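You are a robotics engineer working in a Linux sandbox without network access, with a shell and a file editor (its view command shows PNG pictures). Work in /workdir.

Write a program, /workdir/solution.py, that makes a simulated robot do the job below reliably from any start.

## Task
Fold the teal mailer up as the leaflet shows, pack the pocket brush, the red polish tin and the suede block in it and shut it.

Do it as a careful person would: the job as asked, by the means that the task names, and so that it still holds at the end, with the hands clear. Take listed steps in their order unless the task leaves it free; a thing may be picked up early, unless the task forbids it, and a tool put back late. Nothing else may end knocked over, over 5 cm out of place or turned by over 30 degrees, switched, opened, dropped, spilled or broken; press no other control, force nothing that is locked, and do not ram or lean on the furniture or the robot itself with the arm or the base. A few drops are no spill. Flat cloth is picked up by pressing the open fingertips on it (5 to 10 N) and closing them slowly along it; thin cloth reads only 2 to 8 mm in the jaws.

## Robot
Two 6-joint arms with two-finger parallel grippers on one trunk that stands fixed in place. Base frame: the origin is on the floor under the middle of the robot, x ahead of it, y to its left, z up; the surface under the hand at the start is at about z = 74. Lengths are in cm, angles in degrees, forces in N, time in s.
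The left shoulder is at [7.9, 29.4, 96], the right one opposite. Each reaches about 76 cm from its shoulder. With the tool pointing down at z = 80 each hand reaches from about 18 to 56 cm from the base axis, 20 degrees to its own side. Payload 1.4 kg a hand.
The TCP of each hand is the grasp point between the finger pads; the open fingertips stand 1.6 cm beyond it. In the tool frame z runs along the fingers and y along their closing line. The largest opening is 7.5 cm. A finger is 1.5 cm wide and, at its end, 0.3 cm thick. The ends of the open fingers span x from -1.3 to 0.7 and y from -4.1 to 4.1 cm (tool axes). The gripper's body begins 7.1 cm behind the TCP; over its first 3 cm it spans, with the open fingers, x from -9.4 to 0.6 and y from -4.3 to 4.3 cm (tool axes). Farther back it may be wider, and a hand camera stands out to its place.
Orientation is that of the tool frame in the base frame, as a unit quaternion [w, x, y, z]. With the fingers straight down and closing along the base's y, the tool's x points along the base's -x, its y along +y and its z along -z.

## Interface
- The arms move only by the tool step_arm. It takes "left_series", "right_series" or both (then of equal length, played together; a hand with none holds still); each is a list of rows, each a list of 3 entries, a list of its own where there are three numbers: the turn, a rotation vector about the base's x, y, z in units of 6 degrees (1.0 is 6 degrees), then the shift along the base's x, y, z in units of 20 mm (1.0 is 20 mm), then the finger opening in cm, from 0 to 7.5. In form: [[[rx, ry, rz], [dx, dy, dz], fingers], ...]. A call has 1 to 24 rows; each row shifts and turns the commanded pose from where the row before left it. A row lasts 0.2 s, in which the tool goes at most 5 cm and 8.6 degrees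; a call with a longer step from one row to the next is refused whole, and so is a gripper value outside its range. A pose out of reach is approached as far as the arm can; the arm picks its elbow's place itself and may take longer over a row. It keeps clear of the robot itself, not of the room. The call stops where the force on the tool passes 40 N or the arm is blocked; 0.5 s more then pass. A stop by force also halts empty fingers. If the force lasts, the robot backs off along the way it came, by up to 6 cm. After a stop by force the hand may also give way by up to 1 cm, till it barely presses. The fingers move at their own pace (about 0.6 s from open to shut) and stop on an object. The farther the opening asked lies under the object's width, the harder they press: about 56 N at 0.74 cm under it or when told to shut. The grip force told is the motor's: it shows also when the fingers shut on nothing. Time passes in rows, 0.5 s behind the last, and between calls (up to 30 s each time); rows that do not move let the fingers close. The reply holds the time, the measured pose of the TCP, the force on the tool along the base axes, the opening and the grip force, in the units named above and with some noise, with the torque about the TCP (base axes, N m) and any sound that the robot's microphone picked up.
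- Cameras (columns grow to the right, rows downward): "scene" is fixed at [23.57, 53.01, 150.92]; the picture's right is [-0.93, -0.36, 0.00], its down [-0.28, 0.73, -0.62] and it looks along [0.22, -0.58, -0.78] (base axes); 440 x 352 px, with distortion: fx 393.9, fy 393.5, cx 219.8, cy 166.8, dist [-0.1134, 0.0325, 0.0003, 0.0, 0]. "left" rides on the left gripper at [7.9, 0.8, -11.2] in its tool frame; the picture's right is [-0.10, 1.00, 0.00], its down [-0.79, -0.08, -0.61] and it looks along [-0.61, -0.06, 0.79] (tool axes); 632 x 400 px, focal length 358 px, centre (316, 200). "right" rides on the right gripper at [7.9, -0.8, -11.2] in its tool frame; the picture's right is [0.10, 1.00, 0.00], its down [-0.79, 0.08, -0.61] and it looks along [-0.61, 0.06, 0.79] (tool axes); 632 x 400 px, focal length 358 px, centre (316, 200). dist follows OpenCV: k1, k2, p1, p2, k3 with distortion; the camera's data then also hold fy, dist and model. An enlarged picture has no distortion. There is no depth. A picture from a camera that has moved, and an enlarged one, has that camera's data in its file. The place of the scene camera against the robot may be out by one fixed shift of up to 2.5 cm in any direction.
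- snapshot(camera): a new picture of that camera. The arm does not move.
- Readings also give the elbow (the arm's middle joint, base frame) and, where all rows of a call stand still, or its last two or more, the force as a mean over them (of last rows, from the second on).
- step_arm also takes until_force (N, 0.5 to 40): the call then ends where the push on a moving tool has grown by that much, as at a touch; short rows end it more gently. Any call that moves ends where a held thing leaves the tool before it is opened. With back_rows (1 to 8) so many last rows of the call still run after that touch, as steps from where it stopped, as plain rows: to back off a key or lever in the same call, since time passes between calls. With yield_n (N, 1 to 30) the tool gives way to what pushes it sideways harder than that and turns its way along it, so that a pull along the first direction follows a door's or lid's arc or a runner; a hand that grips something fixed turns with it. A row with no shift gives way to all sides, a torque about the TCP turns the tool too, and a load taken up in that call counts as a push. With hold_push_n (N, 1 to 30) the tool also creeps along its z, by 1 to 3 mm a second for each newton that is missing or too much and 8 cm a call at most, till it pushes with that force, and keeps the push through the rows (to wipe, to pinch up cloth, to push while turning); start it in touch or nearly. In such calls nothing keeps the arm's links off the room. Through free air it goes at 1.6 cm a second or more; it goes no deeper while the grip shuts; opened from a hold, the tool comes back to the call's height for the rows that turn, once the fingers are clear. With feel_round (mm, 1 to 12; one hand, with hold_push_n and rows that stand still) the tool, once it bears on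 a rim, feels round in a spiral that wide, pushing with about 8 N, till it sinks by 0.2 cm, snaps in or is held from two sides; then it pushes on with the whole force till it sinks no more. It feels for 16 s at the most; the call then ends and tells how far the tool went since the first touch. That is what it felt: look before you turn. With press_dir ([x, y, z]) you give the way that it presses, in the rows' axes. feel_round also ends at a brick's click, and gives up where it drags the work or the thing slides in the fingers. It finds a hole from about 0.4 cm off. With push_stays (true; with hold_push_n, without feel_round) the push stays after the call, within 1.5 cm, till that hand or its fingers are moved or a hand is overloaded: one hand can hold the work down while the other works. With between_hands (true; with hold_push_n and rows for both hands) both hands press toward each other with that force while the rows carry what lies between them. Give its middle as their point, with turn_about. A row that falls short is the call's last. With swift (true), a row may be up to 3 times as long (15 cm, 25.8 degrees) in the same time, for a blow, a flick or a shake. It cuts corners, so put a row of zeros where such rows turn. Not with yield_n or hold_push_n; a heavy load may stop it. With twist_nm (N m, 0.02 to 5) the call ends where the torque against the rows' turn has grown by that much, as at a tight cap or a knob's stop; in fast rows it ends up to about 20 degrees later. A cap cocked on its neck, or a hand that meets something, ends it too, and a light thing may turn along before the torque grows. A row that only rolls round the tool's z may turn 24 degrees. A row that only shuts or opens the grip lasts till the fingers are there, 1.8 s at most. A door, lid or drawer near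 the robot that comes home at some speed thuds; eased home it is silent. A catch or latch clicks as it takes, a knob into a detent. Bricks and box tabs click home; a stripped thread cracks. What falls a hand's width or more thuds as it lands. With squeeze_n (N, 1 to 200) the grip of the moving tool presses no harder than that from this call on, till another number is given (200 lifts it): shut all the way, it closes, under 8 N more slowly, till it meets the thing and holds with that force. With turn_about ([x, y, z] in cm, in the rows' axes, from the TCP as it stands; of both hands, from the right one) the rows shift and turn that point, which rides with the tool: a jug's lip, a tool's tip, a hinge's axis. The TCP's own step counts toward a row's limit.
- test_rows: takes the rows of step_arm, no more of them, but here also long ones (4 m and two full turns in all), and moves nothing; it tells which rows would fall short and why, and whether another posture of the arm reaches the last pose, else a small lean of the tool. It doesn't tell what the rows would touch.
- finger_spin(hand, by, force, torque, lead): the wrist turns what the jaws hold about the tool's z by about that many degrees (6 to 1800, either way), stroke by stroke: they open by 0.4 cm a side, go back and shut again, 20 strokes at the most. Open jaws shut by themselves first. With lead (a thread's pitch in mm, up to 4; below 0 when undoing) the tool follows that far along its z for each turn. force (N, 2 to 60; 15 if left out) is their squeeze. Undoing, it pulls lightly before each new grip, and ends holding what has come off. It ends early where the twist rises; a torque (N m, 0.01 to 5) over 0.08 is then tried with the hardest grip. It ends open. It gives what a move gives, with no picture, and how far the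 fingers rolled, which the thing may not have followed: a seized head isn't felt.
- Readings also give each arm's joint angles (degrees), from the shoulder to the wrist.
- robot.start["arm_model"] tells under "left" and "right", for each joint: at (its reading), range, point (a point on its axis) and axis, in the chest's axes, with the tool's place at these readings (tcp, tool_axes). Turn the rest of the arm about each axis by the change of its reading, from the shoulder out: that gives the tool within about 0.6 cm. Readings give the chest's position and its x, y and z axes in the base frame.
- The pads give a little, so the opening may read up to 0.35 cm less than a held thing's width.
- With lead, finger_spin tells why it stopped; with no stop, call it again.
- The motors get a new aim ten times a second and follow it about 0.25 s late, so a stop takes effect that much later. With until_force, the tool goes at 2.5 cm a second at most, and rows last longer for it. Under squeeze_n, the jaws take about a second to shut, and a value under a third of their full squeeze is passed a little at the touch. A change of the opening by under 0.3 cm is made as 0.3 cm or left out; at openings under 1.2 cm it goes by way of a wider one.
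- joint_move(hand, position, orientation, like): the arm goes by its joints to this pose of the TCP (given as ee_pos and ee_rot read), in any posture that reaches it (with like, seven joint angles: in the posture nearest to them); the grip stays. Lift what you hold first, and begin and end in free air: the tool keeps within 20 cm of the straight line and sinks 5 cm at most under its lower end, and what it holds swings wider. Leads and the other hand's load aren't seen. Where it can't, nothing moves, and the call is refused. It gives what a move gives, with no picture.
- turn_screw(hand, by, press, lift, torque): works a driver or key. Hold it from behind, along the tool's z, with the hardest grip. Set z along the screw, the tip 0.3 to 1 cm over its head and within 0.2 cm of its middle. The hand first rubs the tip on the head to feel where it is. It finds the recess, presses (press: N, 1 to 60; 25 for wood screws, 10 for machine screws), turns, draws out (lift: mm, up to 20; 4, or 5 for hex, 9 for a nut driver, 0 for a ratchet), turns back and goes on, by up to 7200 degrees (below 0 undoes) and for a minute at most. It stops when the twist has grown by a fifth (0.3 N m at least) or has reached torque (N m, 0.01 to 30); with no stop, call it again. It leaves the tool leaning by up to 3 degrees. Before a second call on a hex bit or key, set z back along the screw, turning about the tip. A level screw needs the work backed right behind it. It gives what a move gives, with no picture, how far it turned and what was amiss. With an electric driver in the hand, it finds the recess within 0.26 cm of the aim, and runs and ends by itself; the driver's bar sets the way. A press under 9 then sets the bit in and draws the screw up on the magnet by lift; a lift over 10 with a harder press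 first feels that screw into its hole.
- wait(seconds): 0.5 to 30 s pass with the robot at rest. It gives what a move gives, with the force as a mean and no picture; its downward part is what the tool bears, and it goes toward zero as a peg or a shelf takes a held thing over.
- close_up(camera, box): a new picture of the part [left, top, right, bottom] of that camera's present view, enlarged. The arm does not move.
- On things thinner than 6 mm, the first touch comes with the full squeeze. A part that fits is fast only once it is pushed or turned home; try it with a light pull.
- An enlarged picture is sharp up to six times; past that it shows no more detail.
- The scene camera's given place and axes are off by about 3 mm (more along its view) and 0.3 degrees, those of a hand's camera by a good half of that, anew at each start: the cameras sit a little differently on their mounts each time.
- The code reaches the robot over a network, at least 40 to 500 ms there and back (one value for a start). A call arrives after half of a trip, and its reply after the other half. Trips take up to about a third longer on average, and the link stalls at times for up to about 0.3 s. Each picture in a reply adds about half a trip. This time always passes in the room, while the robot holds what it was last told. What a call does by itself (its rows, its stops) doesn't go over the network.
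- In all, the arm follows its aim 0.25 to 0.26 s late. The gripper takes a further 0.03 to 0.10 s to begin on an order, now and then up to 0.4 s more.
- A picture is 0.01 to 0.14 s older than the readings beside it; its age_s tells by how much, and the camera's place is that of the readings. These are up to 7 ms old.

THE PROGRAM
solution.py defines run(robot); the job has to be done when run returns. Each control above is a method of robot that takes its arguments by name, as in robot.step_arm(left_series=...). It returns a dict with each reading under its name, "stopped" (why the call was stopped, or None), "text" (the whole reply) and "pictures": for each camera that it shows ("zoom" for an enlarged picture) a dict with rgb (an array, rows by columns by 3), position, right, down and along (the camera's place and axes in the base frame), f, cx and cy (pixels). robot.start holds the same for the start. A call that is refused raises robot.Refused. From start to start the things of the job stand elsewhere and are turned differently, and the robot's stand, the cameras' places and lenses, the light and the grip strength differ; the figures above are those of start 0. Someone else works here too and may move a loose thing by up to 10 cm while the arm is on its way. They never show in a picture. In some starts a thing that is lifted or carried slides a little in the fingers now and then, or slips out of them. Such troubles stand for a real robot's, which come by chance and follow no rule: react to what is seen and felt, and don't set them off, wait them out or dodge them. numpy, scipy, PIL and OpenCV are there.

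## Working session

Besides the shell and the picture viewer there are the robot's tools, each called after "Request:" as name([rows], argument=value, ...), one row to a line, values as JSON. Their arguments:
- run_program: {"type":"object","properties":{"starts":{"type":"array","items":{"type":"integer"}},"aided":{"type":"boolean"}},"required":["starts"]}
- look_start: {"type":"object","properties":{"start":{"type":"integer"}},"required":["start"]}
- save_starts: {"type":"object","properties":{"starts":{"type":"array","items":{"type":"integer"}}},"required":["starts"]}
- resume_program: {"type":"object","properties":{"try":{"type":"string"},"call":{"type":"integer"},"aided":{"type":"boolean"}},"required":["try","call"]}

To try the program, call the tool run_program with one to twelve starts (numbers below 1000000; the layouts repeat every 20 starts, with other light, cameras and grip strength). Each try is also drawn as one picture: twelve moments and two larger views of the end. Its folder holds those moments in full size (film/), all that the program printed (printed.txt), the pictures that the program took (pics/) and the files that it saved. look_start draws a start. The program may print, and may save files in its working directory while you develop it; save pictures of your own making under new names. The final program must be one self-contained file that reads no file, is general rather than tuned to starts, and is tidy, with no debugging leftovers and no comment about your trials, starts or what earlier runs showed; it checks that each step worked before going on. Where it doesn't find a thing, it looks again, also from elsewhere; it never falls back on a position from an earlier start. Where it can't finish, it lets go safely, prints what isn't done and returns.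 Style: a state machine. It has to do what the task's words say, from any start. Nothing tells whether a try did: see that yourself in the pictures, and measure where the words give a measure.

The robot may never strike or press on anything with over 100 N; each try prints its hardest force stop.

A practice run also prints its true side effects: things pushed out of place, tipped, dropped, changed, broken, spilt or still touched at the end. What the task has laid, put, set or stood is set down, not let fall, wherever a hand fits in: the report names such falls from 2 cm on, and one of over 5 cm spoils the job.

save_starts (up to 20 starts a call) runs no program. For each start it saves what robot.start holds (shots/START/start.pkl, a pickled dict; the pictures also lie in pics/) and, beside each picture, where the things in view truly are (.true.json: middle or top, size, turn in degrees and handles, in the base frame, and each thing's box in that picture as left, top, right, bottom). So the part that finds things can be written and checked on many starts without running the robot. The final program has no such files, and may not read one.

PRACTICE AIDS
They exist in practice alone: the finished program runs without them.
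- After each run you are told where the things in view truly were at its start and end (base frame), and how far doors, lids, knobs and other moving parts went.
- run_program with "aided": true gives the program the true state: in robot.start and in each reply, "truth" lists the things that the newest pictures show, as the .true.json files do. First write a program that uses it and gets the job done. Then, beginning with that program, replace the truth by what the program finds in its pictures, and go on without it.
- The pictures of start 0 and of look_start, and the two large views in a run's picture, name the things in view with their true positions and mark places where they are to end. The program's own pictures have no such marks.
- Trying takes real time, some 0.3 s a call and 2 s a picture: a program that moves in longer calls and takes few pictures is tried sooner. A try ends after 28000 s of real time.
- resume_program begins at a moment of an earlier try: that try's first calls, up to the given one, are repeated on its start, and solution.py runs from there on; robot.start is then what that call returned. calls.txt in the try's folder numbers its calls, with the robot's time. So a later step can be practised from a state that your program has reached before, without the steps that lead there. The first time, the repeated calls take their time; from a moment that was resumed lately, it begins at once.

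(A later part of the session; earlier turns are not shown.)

```bash
cd /workdir; cat dev/src/h_fold.py
```

```text
# ---------------------------------------------------------------- front and back wall

BOX_PLACE = {'x': 43.0, 'y': 0.0}
BACK_CREASE, FRONT_CREASE = vec(4.85, 0, 0.1), vec(-4.85, 0, CARD / 2)
WALL = 5.16


def lift_off(bench, hand):
    bench.back_off(hand, 10, rise=1.0)


def press_down(bench, hand, spot, R, force):
    """Holds the blank down with a fingertip."""
    spot = spot + (CARD + lowest_corner(R)) * Z
    bench.fly(hand, spot - 10 * R[:, 2], R, 0)
    bench.take_hold(hand, 'floor', lift_off)
    bench.go(hand, Stop(spot + 0.5 * Z))
    bench.go(hand, Stop(spot, push=-force * Z), PAUSE, pace=0.5)


def claw_front(bench, hand, top=25):
    """Lifts the front wall's edge off the table: one finger bears on the floor while the other claws at the edge."""
    side = bench.lid_side
    span, heel = WALL + 0.9, vec(-3.95, -2.5 * side, CARD)
    R, down = pointing(-Z, side * Y), -19 * Z
    toward_heel = np.sign(R[:, 1] @ X)

    def pose(angle, gap, lift=0.0):
        tilt = turn(angle * Y)
        return heel - tilt @ X * gap / 2 + lift * Z, tilt @ R

    bench.fly(hand, pose(-1.3, span + 0.7, 8)[0], R, span + 0.7)
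    hand.finger = toward_heel * (span + 0.7) * 0.15
    bench.go(hand, Stop(*pose(-1.3, span + 0.7, 0.4)), Stop(*pose(-1.3, span + 0.7), push=down), pace=1.5)
    bench.go(hand, Stop(*pose(-1.3, span), span - 0.8), PAUSE, PAUSE, PAUSE, pace=0.1, squeeze_n=12)
    hand.finger = toward_heel * span / 2
    bench.go(hand, *(Stop(*pose(angle, span - 0.1), span - 1) for angle in np.linspace(-1.3, top, 5)[1:]), pace=1)
    bench.go(hand, Stop(*pose(top, OPEN), OPEN, -3 * Z), Stop(*pose(0.8 * top, OPEN, 1.5), push=NO_PUSH),
             Stop(*pose(0, OPEN, 8.5)), pace=1.5, squeeze_n=FULL_SQUEEZE)
    bench.expect({'front': max(9, bench.mailer['front'])})


def loosen_front(bench):
    hand = bench.hands[-bench.lid_side]
    bench.home(bench.other(hand))
    claw_front(bench, hand)


def loosen_back(bench):
    """Bends the back crease by lifting the front end; with the floor pressed down again, the lid then stands up."""
    side = bench.lid_side
    holder, lifter = bench.hands[side], bench.hands[-side]
    blade, b = slanted(-X, 55, side * Y), -2.5 * side
    press_down(bench, holder, 7 * X, slanted(X, 40, side * Y), 14)
    edge = vec(-4.85 - WALL, b, -0.05)
    bench.fly(lifter, edge - 1.3 * X + 2 * Z - 5 * blade[:, 2], blade, 0)
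    bench.go(lifter, Stop(edge - 1.3 * X + 1.2 * Z), Stop(edge - 1.3 * X), pace=1)
    bench.go(lifter, Stop(edge + 0.7 * X), pace=0.6)
    arc = Arc(BACK_CREASE + b * Y, -X, Z, ramp([0, 15], [14.1, 13.8]), blade, 0.25)
    bench.sweep(lifter, arc, (0, 15, 30, 48), ramp([0, 15, 30], [4, 20, 12]))
    bench.go(lifter, *arc.stops(48, 10, step=15), Stop(vec(-12, b, 2.5)), Stop(vec(-13, b, 8)))
    bench.release(holder)
    bench.expect({'back': 17})
    hold_floor(bench, lifter)


def hold_floor(bench, hand):
    """Holds the floor down from over the front wall, with the hand low enough for the lid to come over it."""
    foot = slanted(-X, 60, bench.lid_side * Y)

    def slide_out(bench, hand):
        bench.go(hand, Stop(push=NO_PUSH), Stop(vec(-4.8, 0, 1.2)), Stop(vec(-4.8, 0, 1.2) - 12 * foot[:, 2]))

    if not bench.holds_by(hand, 'floor'):
        bench.fly(hand, vec(-3.8, 0, 5.5) - 6 * foot[:, 2], foot, 0)
        bench.take_hold(hand, 'floor', slide_out)
        bench.go(hand, Stop(vec(-3.3, 0, 4)), Stop(vec(-3.8, 0, 0.7)), pace=1)
        bench.go(hand, Stop(vec(-3.8, 0, 0.45), push=-10 * Z))


def lid_end_height(mailer):
    return mailer.points(np.array([list(PANELS).index('tuck')]), vec(24, 0, 0)[None])[0, 2] - TABLE


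def raise_back(bench):
    """Folds the back wall far over, so that it springs back to upright."""
    side, start = bench.lid_side, bench.mailer['back']
    lifter, holder = bench.hands[side], bench.hands[-side]
    blade = slanted(X, 55, side * Y)
    arc = Arc(BACK_CREASE, X, Z, ramp([0, 50, 75, 115], [17, 17, 12, 4.5]), blade, 0.25)
    hold_floor(bench, holder)
    if start < 40:
        height = min(2.0, lid_end_height(bench.mailer) - 1.8)
        bench.fly(lifter, vec(26, 0, height + 1), blade, 0)
        bench.go(lifter, Stop(vec(21.5, 0, height)))
        angles = [10, 30, 50, 75, 95, 115, 139]
    else:
        bench.fly(lifter, arc.place(start - 25), blade, 0)
        angles = [start - 25] + [angle for angle in (75, 95, 115, 139) if angle > start - 15]
    bench.expect({'back': 100})
    bench.sweep(lifter, arc, angles, ramp([15, 40], [0, 11]), gain=0.3, most=11)
    bench.go(lifter, Stop(push=vec(-1.5, 0, -3)))
    bench.release(holder)
    try:
        for first, last in ((139, 150), (150, 158), (158, 167)):
            bench.go(lifter, *arc.stops(first, last, ramp([135, 142, 150, 160, 167], [12, 18, 50, 95, 120]),
                                        ramp([135, 148, 160], [1.2, 3.5, 4]), step=4), pace=1.5)
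    except Halted:
        pass
    back = arc._replace(radius=4.3)
    bench.go(lifter, *back.stops(160, 70, step=18), Stop(vec(10, 0, 5)), Stop(vec(14, 0, 7)))
    bench.expect({'back': 92, 'lid': 4, part(LEFT, 'back ear'): -42, part(RIGHT, 'back ear'): -42})


def on_front(angle, height, b):
    return FRONT_CREASE + vec(-height * cos(angle), b, height * sin(angle))


def carry(bench, hand, goal):
    """Slides the mailer, which the hand holds, to the goal."""
    held, (place, R) = bench.holds[hand], hand.goal
    place, R = held.mailer.axes.T @ (place - held.mailer.place), held.mailer.axes.T @ R
    steps = steps_to(bench.mailer, goal)
    way = on_the_way(held.mailer, steps, 7)[1:]
    bench.body.play({hand: hand.line([Stop(mailer.at(place), mailer.axes @ R) for mailer in way], 2, 7.5)})
    bench.holds[hand], bench.mailer = held._replace(mailer=way[-1]), bench.mailer.moved(steps)


def raise_front(bench):
    """Pinches the front wall, stands it up and swings the mailer round by it, its front to the robot."""
    side, start = bench.lid_side, bench.mailer['front']
    hand, b, gap = bench.hands[-side], -3 * side, 2.5

    def pinch(angle, height=3.7):
        return on_front(angle, height, b), slanted(-X, 90 - angle, side * Y)

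    def slip_off(bench, hand):
        bench.go(hand, Stop(*pinch(70), push=NO_PUSH), Stop(*pinch(60), 3), PAUSE, PAUSE, Stop(*pinch(60, 10)),
                 squeeze_n=FULL_SQUEEZE)

    bench.home(bench.other(hand))
    if start < 25:
        start, R, up = 29, pinch(29)[1], vec(sin(29), 0, cos(29))
        lower_tip = [vec(a, b, z) + gap / 2 * up for a, z in ((-11.5, 2), (-11.5, 1.2), (-11.3, 0.05), (-8.9, 0.05))]
        bench.fly(hand, lower_tip[0] - 4 * R[:, 2], R, gap)
        bench.go(hand, Stop(lower_tip[1]), Stop(lower_tip[2]), pace=1)
        bench.go(hand, Stop(lower_tip[3]), pace=0.6)
        bench.go(hand, Stop(on_front(20, 3.8, b) + 0.5 * up, opening=1.2), Stop(*pinch(29), 0), PAUSE, PAUSE, PAUSE,
                 squeeze_n=40)
    else:
        start = max(start, 40)
        bench.fly(hand, *pinch(start, 10), 3.5)
        bench.go(hand, Stop(*pinch(start)), Stop(opening=0), *[PAUSE] * 4, squeeze_n=40)
    bench.take_hold(hand, 'front edge', slip_off)
    bench.go(hand, *(Stop(*pinch(angle), push=-3 * Z) for angle in np.linspace(start, 103, 11)[1:]),
             Stop(*pinch(90), push=NO_PUSH))
    bench.expect({'front': 90})
    carry(bench, hand, Mailer({**BOX_PLACE, 'heading': 15 * side}))
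    bench.release(hand)
    bench.expect({'front': 52})


def front_grip(hand, angle, height=1.1):
    return (on_front(angle, height, 5.3 * hand.side),
            turn((angle - 90) * Y) @ leaning(0, 20 * hand.side, hand.side * Y))


def tilt_front(bench, hand, first, last):
    bench.go(hand, *(Stop(*front_grip(hand, angle), push=-12 * Z) for angle in np.linspace(first, last, 5)[1:]), PAUSE)
    bench.expect({'front': last})


def hold_front(bench, hand):
    """Holds the mailer down by the foot of its front wall, with that wall upright and square to the robot."""
    def slip_off(bench, hand):
        rest = 85 if bench.locked else 68
        place, R = front_grip(hand, rest)
        bench.go(hand, Stop(push=-3 * Z), Stop(place, R, push=NO_PUSH), Stop(opening=1.5), PAUSE,
                 Stop(place - R[:, 2], opening=3.2), PAUSE, Stop(place - 8 * R[:, 2]), squeeze_n=FULL_SQUEEZE)
        bench.expect({'front': 90 if bench.locked else 55})

    if bench.holds_by(hand, 'front'):
        return
    if bench.holds:
        free_hands(bench)
        bench.look(hand, {'front': (30, 95)})
    start = np.clip(bench.mailer['front'] + 5, 55, 90)
    bench.fly(hand, *front_grip(hand, start, 9), 3.6)
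    bench.take_hold(hand, 'front', slip_off)
    bench.go(hand, Stop(*front_grip(hand, start, 2.7)))
    bench.go(hand, Stop(opening=1.5), Stop(*front_grip(hand, start, 1.2)), Stop(opening=0), PAUSE, PAUSE, PAUSE,
             pace=0.6, squeeze_n=25)
    bench.go(hand, *(Stop(*front_grip(hand, angle), push=-3 * Z) for angle in np.linspace(start, 90, 5)[1:]))
    bench.expect({'front': 90})
    square = Mailer({**BOX_PLACE, 'heading': 0})
    if np.abs(square.points()[CARD_PANEL == 0] - bench.mailer.points()[CARD_PANEL == 0]).max() > 1:
        bench.go(hand, Stop(push=NO_PUSH))
        carry(bench, hand, square)
    bench.go(hand, Stop(push=-12 * Z), PAUSE)
    bench.look(bench.other(hand))


def free_hands(bench):
    for hand in list(bench.holds):
        bench.release(hand)
        bench.home(hand)


# ---------------------------------------------------------------- ears and side walls

SIDE_WALL = ('outer', 'top', 'inner')


def wall_grip(hand):
    return vec(-0.6, 7.84 * hand.side, 2.6), leaning(-28, 0, -X)


def hold_wall(bench, hand):
    """Holds the mailer down by the finished side wall on the hand's side."""
    place, R = wall_grip(hand)

    def slip_off(bench, hand):
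        bench.go(hand, Stop(push=NO_PUSH), Stop(opening=2.5), PAUSE, PAUSE, Stop(place - 7 * R[:, 2]),
                 squeeze_n=FULL_SQUEEZE)

    if bench.holds_by(hand, 'wall'):
        return
    free_hands(bench)
    bench.fly(hand, place - 6 * R[:, 2], R, 3)
    bench.take_hold(hand, 'wall', slip_off)
    bench.go(hand, Stop(place), Stop(opening=0), PAUSE, PAUSE, PAUSE, squeeze_n=20)
    bench.go(hand, Stop(push=-11 * Z), PAUSE)
    bench.look(bench.other(hand))


def hold_for(bench, side):
    """Has the other hand hold the mailer for work on this side."""
    (hold_wall if part(-side, 'outer') in bench.locked else hold_front)(bench, bench.hands[-side])


def push_ear(bench, hand, wall, R, angles, moment):
    side, inward = hand.side, X if wall == 'front' else -X
    arc = Arc(vec(0, 7.84 * side, 1.6) - 4.85 * inward, side * Y, inward, 3.3, R, 0.4)
    behind = arc.place(angles[0]) - 1.5 * arc.outward(angles[0] + 90) - 1.5 * inward * (angles[0] < -45)
    bench.fly(hand, behind + 5 * side * Y + 3 * Z, value_at(angles[0], R), 0)
    bench.go(hand, Stop(behind), Stop(arc.place(angles[0])))
    bench.sweep(hand, arc, angles, moment, gain=0.3, most=4)
    rest = angles[-1] / 2
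    bench.go(hand, *arc.stops(angles[-1], rest - 15, step=20), Stop(arc.place(rest - 15) + 3 * side * Y + 2 * Z))
    bench.expect({part(side, f'{wall} ear'): rest})


def fold_ear(bench, side, wall):
    """Folds an ear far over, so that it springs back to nearly square."""
    def blade(angle):
        out = level(side * np.interp(angle, [0, 90, 168], [100, 85, 80]))
        return slanted(out, 45, out)

    hand, now = bench.hands[side], bench.mailer[part(side, f'{wall} ear')]
    if wall == 'front':
        push_ear(bench, hand, wall, blade, (min(now - 30, 20), 45, 90, 157), ramp([-10, 10, 40], [0, 4, 3.5]))
        return
    if now < 40:
        push_ear(bench, hand, wall, leaning(0, 55 * side, -X), (min(now, 0) - 30, 0, 50, 105),
                 ramp([-50, -20, 40], [0, 4, 3.5]))
    push_ear(bench, hand, wall, turn(-30 * Y) @ leaning(0, 47 * side, -X) @ turn(90 * side * Z), (20, 90, 157),
             ramp([45, 75], [0, 3.5]))


def roll_wall(bench, side):
    """Stands the outer wall up and rolls the inner wall over the ears and down inside."""
    def at(b, z, a=0.0):
        return vec(a, b * side, z)

    hand, holder = bench.hands[side], bench.hands[-side]
    by_front = bench.holds_by(holder, 'front')
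    blade = slanted(side * Y, 55, -X)
    arc = Arc(at(8.08, 0.1), side * Y, Z, 7.1, blade, 0.0)
    if bench.mailer[part(side, 'outer')] < 20:
        grip, R = front_grip(holder, 90) if by_front else wall_grip(holder)
        lift, roll = (1.0, 3) if by_front else (0.6, 4)
        bench.fly(hand, at(21, 2, -1.5) - 5 * blade[:, 2], blade, 0)
        bench.go(hand, Stop(at(20.5, 1.5, -1.5)), Stop(at(20.2, 0.3, -1.5)), pace=1.5)
        bench.go(holder, Stop(push=NO_PUSH), Stop(grip + lift * Z, turn(roll * side * X) @ R), PAUSE, pace=0.3)
        bench.go(hand, Stop(at(17.9, 0.3, -1.5)), Stop(at(17.6, 1.7, -1)), pace=1)
        bench.go(holder, Stop(grip, R), Stop(push=-12 * Z), pace=0.3)
        if by_front:
            tilt_front(bench, holder, 90, 78)
        bench.go(hand, Stop(at(16.8, 2.6), push=at(-1.5, 1.5)), Stop(at(15.6, 2.3), push=at(-2.5, 1)),
                 Stop(at(14.9, 2.2), push=at(-2.5, 1.5)), pace=0.7)
        angles = (17, 40, 70, 90)
    else:
        arc = arc._replace(radius=4.5)
        bench.fly(hand, arc.place(12) + 6 * side * Y + Z, blade, 0)
        bench.go(hand, Stop(arc.place(12)))
        if by_front:
            tilt_front(bench, holder, 90, 78)
        angles = (12, 50, 90)
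    bench.expect({part(side, 'outer'): 90})
    bench.sweep(hand, arc, angles, ramp([20, 40, 70], [14, 10, 10]), most=12)
    if by_front:
        tilt_front(bench, holder, 78, 91)

    jaws = leaning(-28, 0, -X)
    inner_finger = np.sign(jaws[:, 1] @ at(-1, 0))

    def tip(b, z, gap, push=NO_PUSH, R=jaws):
        return Stop(at(b, z, -0.3) - inner_finger * gap / 2 * R[:, 1], R, gap, push)

    bench.go(hand, tip(9.5, 7.6, 0, R=leaning(-15, 35 * side, -X)), tip(10.8, 8.5, 0), tip(10.8, 8.5, OPEN), PAUSE,
             pace=1)
    hand.finger = inner_finger * OPEN / 2
    bench.go(hand, tip(8, 8.8, OPEN, at(-2, 0)), tip(5.8, 8.2, OPEN, at(-2, -1)), PAUSE, tip(4.3, 6.2, OPEN, at(-1, -2)),
             PAUSE, tip(4.5, 4, OPEN, at(0, -2.3)), PAUSE, tip(5.1, 2.4, OPEN, at(1, -2)), PAUSE, pace=1)
    hand.finger = 0.0
    bench.expect({part(side, name): 90 for name in (*SIDE_WALL, 'front ear', 'back ear')})
    bench.go(hand, Stop(at(8.2, 2, -0.3), opening=5, push=-Z), PAUSE, Stop(at(7.2, 1.6, -0.3), None, 2.6, NO_PUSH),
             PAUSE, PAUSE, squeeze_n=10)
    lock_wall(bench, hand, jaws)


def lock_wall(bench, hand, jaws):
    """Squeezes the rolled wall while dragging it down, then presses on its top, so that its tab clicks home."""
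    def at(b, z):
        return vec(-0.3, b * hand.side, z)

    bench.go(hand, Stop(at(7.6, 2.2), opening=1.2), PAUSE, Stop(at(7.85, 2.2), opening=0), PAUSE, PAUSE, PAUSE,
             squeeze_n=8)
    bench.go(hand, Stop(at(7.85, 1.8), push=-6 * Z), Stop(at(7.85, 1.5), push=-8 * Z), pace=0.3)
    for squeeze in (14, 22, 35):
        bench.go(hand, PAUSE, PAUSE, PAUSE, squeeze_n=squeeze)
    bench.go(hand, Stop(push=NO_PUSH), Stop(opening=2.5), PAUSE, PAUSE, Stop(at(7.85, 2.2) - 7 * jaws[:, 2]),
             squeeze_n=FULL_SQUEEZE)
    top = at(7.84, 5.3 + lowest_corner(jaws))
    bench.go(hand, Stop(top + 2 * Z, opening=0), PAUSE, PAUSE, Stop(top + 0.4 * Z))
    bench.go(hand, Stop(top, push=-14 * Z), PAUSE, Stop(push=NO_PUSH), Stop(top + 4 * Z), pace=0.8)
```

```bash
cd /workdir; cat dev/src/j_close.py dev/src/k_job.py
```

```text
# ---------------------------------------------------------------- wings, tuck flap and lid

LID, WING_CREASE = 9.39, 7.25


def lid_axes(mailer):
    """A point of the lid's crease, the direction up the lid and the direction in which it shuts."""
    slope = mailer['back'] - 90 + mailer['lid']
    return (vec(4.85 + 5.19 * cos(mailer['back']), 0, CARD / 2 + 5.19 * sin(mailer['back'])),
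            vec(-sin(slope), 0, cos(slope)), vec(-cos(slope), 0, -sin(slope)))


def pinch_wing(bench, hand):
    """Pushes the wing round with one finger, the other behind the lid, and pinches it flat; it stays pinched."""
    (crease, up, inward), out, gap = lid_axes(bench.mailer), hand.side * Y, 3.3
    R = pointing(-out * sin(52) - up * cos(52), up)
    arc = Arc(crease + 5.4 * up + WING_CREASE * out - gap / 2 * inward, out, inward, 2.8, R, 0.0)
    pinch, wing = crease + 5.4 * up + 4.7 * out, part(hand.side, 'wing')

    def slip_off(bench, hand):
        bench.go(hand, Stop(push=NO_PUSH), *(Stop(pinch + 0.4 * width * inward, opening=width)
                                             for width in (1.3, 2.5, 3.7, 5, 6.2, 6.2)), squeeze_n=FULL_SQUEEZE)
        bench.go(hand, Stop(pinch + 2.5 * inward + 9 * out + 3 * Z))
        bench.expect({wing: 92})

    bench.fly(hand, arc.place(-35) + 6 * out + 2 * Z, R, gap)
    bench.go(hand, Stop(arc.place(-35)))
    hand.finger = np.sign(R[:, 1] @ inward) * gap / 2
    bench.go(hand, *arc.stops(-35, 90, ramp([-10, 15], [0, 5]), step=16), pace=1)
    bench.go(hand, Stop(arc.place(90) - 2.3 * out, push=1.25 * arc.outward(215)), pace=0.8)
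    hand.finger = 0.0
    bench.take_hold(hand, 'wing', slip_off)
    bench.go(hand, *(Stop(pinch + (width / 2 - 0.3) * inward, None, width, NO_PUSH) for width in (2.6, 1.9, 1.2)),
             Stop(pinch, opening=0), PAUSE, PAUSE, PAUSE, squeeze_n=12)
    bench.expect({wing: 172})


def hold_lid(bench, hand):
    """Holds lid and box by the wing on the hand's side, pinched flat."""
    if bench.holds_by(hand, 'wing'):
        return
    other = bench.other(hand)
    hold_wall(bench, other)
    pinch_wing(bench, hand)
    bench.release(other)
    bench.go(hand, PAUSE, Stop(push=-6 * Z), PAUSE, squeeze_n=20)
    bench.look(other, {'lid': (-5, 25)})


def fold_tuck(bench, hand):
    """Folds the tuck flap so far that it stays short of square: its spring then keeps the lid shut."""
    (crease, up, inward), out = lid_axes(bench.mailer), hand.side * Y
    arc = Arc(crease + LID * up + 2.5 * out, up, inward, 3.6, pointing(-out * sin(52) - Z * cos(52), -Z), 0.5)
    bench.fly(hand, arc.place(-27) + 7 * out + 2 * Z, arc.R, 0)
    bench.go(hand, Stop(arc.place(-27)))
    bench.sweep(hand, arc, (-20, -2, 16, 34, 52, 70, 88, 104, 120), ramp([-10, 15], [0, 12]), gain=0.7, most=18)
    bench.go(hand, *arc.stops(120, 40, step=20), Stop(arc.place(25) + 7 * out + 4 * Z))
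    bench.expect({'tuck': 66})


def shut_lid(bench, hand):
    """Straddles lid and tuck flap, steers the flap in behind the front wall and presses the lid down."""
    reach, entry = 3.4, vec(-3.9, 0, 6.5)

    def straddle(on_lid, on_flap, push=NO_PUSH):
        fingers = np.cross(Y, unit(on_lid - on_flap))
        fingers *= -np.sign(fingers[2])
        return Stop((on_lid + on_flap) / 2, pointing(fingers * cos(20) - hand.side * Y * sin(20), hand.side * Y),
                    min(OPEN, np.linalg.norm(on_lid - on_flap)), push)

    def on_lid(angle, distance):
        crease, up, inward = lid_axes(bench.mailer.but({'lid': angle}))
        return crease + distance * up - 0.25 * inward

    def steering(share):
        on_flap = start + (entry - start) * share
        way = on_flap - crease
        tuck = np.degrees(np.arccos(np.clip((way @ way - LID ** 2 - reach ** 2) / (2 * LID * reach), -1, 1)))
        slope = bearing([way[2], -way[0]]) - bearing([LID + reach * cos(tuck), reach * sin(tuck)])
        normal, rise = vec(cos(slope), 0, sin(slope)), np.clip(slope + tuck / 2 - 89, 10, 25)
        across = vec(cos(rise), 0, sin(rise))
        gap = (0.25 - way @ normal) / (across @ normal) + 1.2 * (1 - share) ** 2
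        return straddle(on_flap + min(7, gap) * across, on_flap, -2 * share ** 0.5 * Z)

    def pressing(angle, push):
        return straddle(on_lid(angle, 6.5), on_lid(angle, 6.5) - vec(5 * cos(8), 0, -5 * sin(8)), push)

    crease, up, inward = lid_axes(bench.mailer)
    start = crease + LID * up + reach * (up * cos(bench.mailer['tuck']) + inward * sin(bench.mailer['tuck']))
    if bench.mailer['lid'] < 70:
        place, R, opening, _ = steering(0)
        bench.fly(hand, place + 5 * Z, R, opening)
        bench.go(hand, Stop(place + 0.5 * Z))
        bench.go(hand, *map(steering, np.linspace(0, 1, 9)), PAUSE, PAUSE, pace=0.7)
        for angle in (66, 73):
            bench.go(hand, straddle(on_lid(angle, 6), entry, -2 * Z), PAUSE, pace=0.5)
        bench.go(hand, straddle(on_lid(73, 6), on_lid(73, 6) - 5 * vec(cos(5), 0, sin(5)), -2 * Z), PAUSE, PAUSE)
    else:
        bench.fly(hand, pressing(73, NO_PUSH).place + 5 * Z, *pressing(73, NO_PUSH)[1:3])
    bench.go(hand, pressing(73, -2 * Z))
    bench.go(hand, *(stop for angle in (80, 86, 91) for stop in (pressing(angle, -2 * Z), PAUSE)), pace=0.5)
    bench.go(hand, Stop(push=-7 * Z), PAUSE, Stop(push=NO_PUSH), Stop(vec(-3, 0, 12)), pace=0.7)
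    bench.expect({'lid': 91, 'tuck': 88, part(LEFT, 'wing'): 90, part(RIGHT, 'wing'): 90})


# ---------------------------------------------------------------- the state machine

class GiveUp(Exception):
    """A step has failed too often."""


def ears(side):
    return [part(side, 'back ear'), part(side, 'front ear')]


def side_wall(side):
    return [part(side, name) for name in SIDE_WALL]


class Job:
    """Each state checks its own step: while that is not done it works on it, else it names the next state."""

    STEPS = ('laying the blank ready', 'raising front and back wall', 'folding the ears', 'locking the side walls',
             'packing the things', 'folding wings and tuck flap', 'shutting the lid')

    def __init__(self, robot):
        self.bench = Bench(robot)
        self.state, self.step, self.tries = self.find_mailer, 0, Counter()
        self.unsure = {}  # crease -> range that it may stand in, till it has been seen again
        self.upset = False

    def run(self):
        while self.state:
            try:
                if self.upset:
                    self.recover()
                self.state = self.state()
            except Setback as setback:
                print(f'Trying again: {setback}')
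                self.upset = True

    def may_try(self, what, limit):
        self.tries[what] += 1
        return self.tries[what] <= limit

    def attempt(self, what, limit, unsure=None):
        if not self.may_try(what, limit):
            raise GiveUp(f'could not {what}')
        self.unsure.update(unsure or {})

    def check(self, hand, bearings=(50,)):
        """Sees what has come of the last moves."""
        self.bench.look(hand, self.unsure, bearings)
        self.unsure = {}

    def recover(self):
        """Lets go of everything and looks at the mailer anew."""
        bench = self.bench
        self.attempt('recover', 25)
        self.clear_hands()
        if bench.table:
            try:
                self.check(bench.hands[LEFT if self.tries['recover'] % 2 else RIGHT], (30, 80))
            except Setback:
                find_again(bench, self.unsure)
        self.upset = False

    def clear_hands(self):
        bench = self.bench
        for hand in bench.hands.values():
            with suppress(Setback):
                if hand in bench.loads:
                    put_down_load(bench, hand)
            bench.loads.pop(hand, None)
            with suppress(Setback):
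                if hand in bench.holds:
                    bench.release(hand)
                elif hand.pose[0][2] < TABLE + 20:
                    bench.move(hand, Stop(opening=max(hand.gap, 1.0), push=NO_PUSH), squeeze_n=FULL_SQUEEZE)
                    bench.back_off(hand, 6, rise=1.0)
        for hand in bench.hands.values():
            with suppress(Setback):
                bench.home(hand)

    # states

    def find_mailer(self):
        self.attempt('find the flat mailer', 3)
        survey(self.bench)
        return self.clear_way

    def clear_way(self):
        bench = self.bench
        for thing in bench.things:
            if (not thing.pose or in_the_way(bench, thing)) and self.may_try(f'move the {thing.name} aside', 5):
                pictures = locate(bench, thing)
                if in_the_way(bench, thing):
                    put_aside(bench, thing, pictures)
                    locate(bench, thing)
                    self.check(bench.hands[LEFT if thing.pose[0][1] > 0 else RIGHT])
                return self.clear_way
        return self.loosen_creases if self.tries['calibrate'] else self.turn_blank

    def turn_blank(self):
        bench = self.bench
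        if not lies_sideways(bench) and self.may_try('shove the blank', 10):
            shove_blank(bench)
            self.check(bench.hands[LEFT if bench.mailer['y'] > 0 else RIGHT])
            return self.turn_blank
        if self.may_try('calibrate', 3):
            calibrate_on_blank(bench, [])
        return self.clear_way

    def loosen_creases(self):
        bench, self.step = self.bench, 1
        mailer, front_hand = bench.mailer, bench.hands[-bench.lid_side]
        if lid_end_height(mailer) > 3:
            return self.raise_walls
        free_hands(bench)
        if not lies_sideways(bench, slack=2.5) and mailer['front'] < 15 and self.may_try('shove the blank', 14):
            shove_blank(bench)
        elif mailer['front'] < 5:
            self.attempt('lift the front edge', 6, {'front': (0, 25)})
            loosen_front(bench)
        else:
            self.attempt('bend the back crease', 4, {'back': (0, 40), 'front': (0, 30)})
            loosen_back(bench)
        self.check(bench.other(front_hand) if bench.holds else front_hand, (20, 80))
        return self.loosen_creases

    def raise_walls(self):
        bench = self.bench
        lid_hand, front_hand = bench.hands[bench.lid_side], bench.hands[-bench.lid_side]
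        if bench.mailer['back'] < 84 and self.may_try('raise the back wall', 3) or bench.mailer['back'] < 70:
            self.attempt('fold the back wall', 5, {'back': (10, 120), 'lid': (-10, 60),
                                                    **{part(side, 'back ear'): (-60, 10) for side in (LEFT, RIGHT)}})
            raise_back(bench)
            self.check(lid_hand, (20, 80))
        elif bench.mailer['front'] < 4:
            self.attempt('lift the front edge', 8, {'front': (0, 25)})
            loosen_front(bench)
            self.check(front_hand, (20, 80))
        elif bench.mailer['front'] < 38 or abs(wrapped(bench.mailer['heading'])) > 40:
            self.attempt('raise the front wall', 4, {'front': (0, 95)})
            raise_front(bench)
            self.check(lid_hand, (20, 80))
        else:
            return self.fold_ears
        return self.raise_walls

    def fold_ears(self):
        bench, self.step = self.bench, 2
        for side, wall in itertools.product((-bench.lid_side, bench.lid_side), ('back', 'front')):
            ear = part(side, f'{wall} ear')
            if ear not in bench.locked and bench.mailer[ear] < 72 and self.tries[ear] < 4:
                hold_for(bench, side)
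                self.tries[ear] += 1
                self.unsure.update({ear: (-50, 110)})
                fold_ear(bench, side, wall)
                self.check(bench.hands[side], (70,))
                return self.fold_ears
        return self.lock_side_walls

    def lock_side_walls(self):
        bench, self.step = self.bench, 3
        for side in (bench.lid_side, -bench.lid_side):
            if part(side, 'outer') not in bench.locked:
                self.attempt(f'lock the {SIDE_NAME[side]} wall', 4)
                hold_for(bench, side)
                self.unsure.update({name: (0, 105) for name in side_wall(side)})
                roll_wall(bench, side)
                self.check(bench.hands[side], (20, 80))
                outer, top, inner = (bench.mailer[name] for name in side_wall(side))
                if outer > 80 and outer + top + inner > 255:
                    fixed = side_wall(side) + ears(side) + ['front', 'back']
                    bench.locked.update(fixed)
                    bench.expect(dict.fromkeys(fixed, 89.5))
                else:
                    self.unsure.update({name: (0, 110) for name in ears(side)})
                    self.check(bench.hands[side], (20, 80))
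                return self.fold_ears
        return self.pack_things

    def pack_things(self):
        bench, self.step = self.bench, 4
        free_hands(bench)
        pictures = inspect_box(bench)
        thing = next((thing for thing in bench.things if thing not in bench.packed), None)
        if not thing:
            return self.fold_flaps
        self.attempt(f'pack the {thing.name}', 8)
        if not (thing.pose and in_box(bench, thing.pose) and thing.shows_in(pictures, bench.mailer)):
            pictures = locate(bench, thing)
        grasp = packing_grasp(bench, thing, thing.pose)
        if grasp:
            pack(bench, thing, grasp, pictures)
        else:
            put_aside(bench, thing, pictures)
        return self.pack_things

    def fold_flaps(self):
        bench, self.step = self.bench, 5
        holder, worker = bench.hands[RIGHT], bench.hands[LEFT]
        if bench.mailer[part(LEFT, 'wing')] < 78 and self.may_try('fold the left wing', 3):
            hold_lid(bench, holder)
            self.unsure.update({part(LEFT, 'wing'): (0, 120)})
            pinch_wing(bench, worker)
            bench.release(worker)
        elif bench.mailer[part(RIGHT, 'wing')] < 78 and self.may_try('fold the right wing', 3):
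            hold_lid(bench, holder)
        elif bench.mailer['tuck'] < 48 and self.may_try('fold the tuck flap', 3):
            hold_lid(bench, holder)
            self.unsure.update({'tuck': (0, 100)})
            fold_tuck(bench, worker)
        elif bench.holds:
            self.unsure.update({part(RIGHT, 'wing'): (0, 120), 'lid': (-5, 30)})
            free_hands(bench)
        else:
            return self.shut
        self.check(worker, (25, 80))
        return self.fold_flaps

    def shut(self):
        bench, self.step = self.bench, 6
        if bench.mailer['lid'] > 86:
            self.clear_hands()
            return None
        self.attempt('shut the lid', 4, {'lid': (0, 95), 'tuck': (30, 120)})
        hand = bench.hands[LEFT if bench.mailer['y'] > -3 else RIGHT]
        bench.home(bench.other(hand))
        shut_lid(bench, hand)
        self.check(hand, (15, 85))
        return self.shut


def run(robot):
    job = Job(robot)
    try:
        job.run()
        print('The mailer is folded, packed and shut.')
    except GiveUp as reason:
        job.clear_hands()
        print(f'Stopped: {reason}. Not done: {", ".join(Job.STEPS[job.step:])}.')
```

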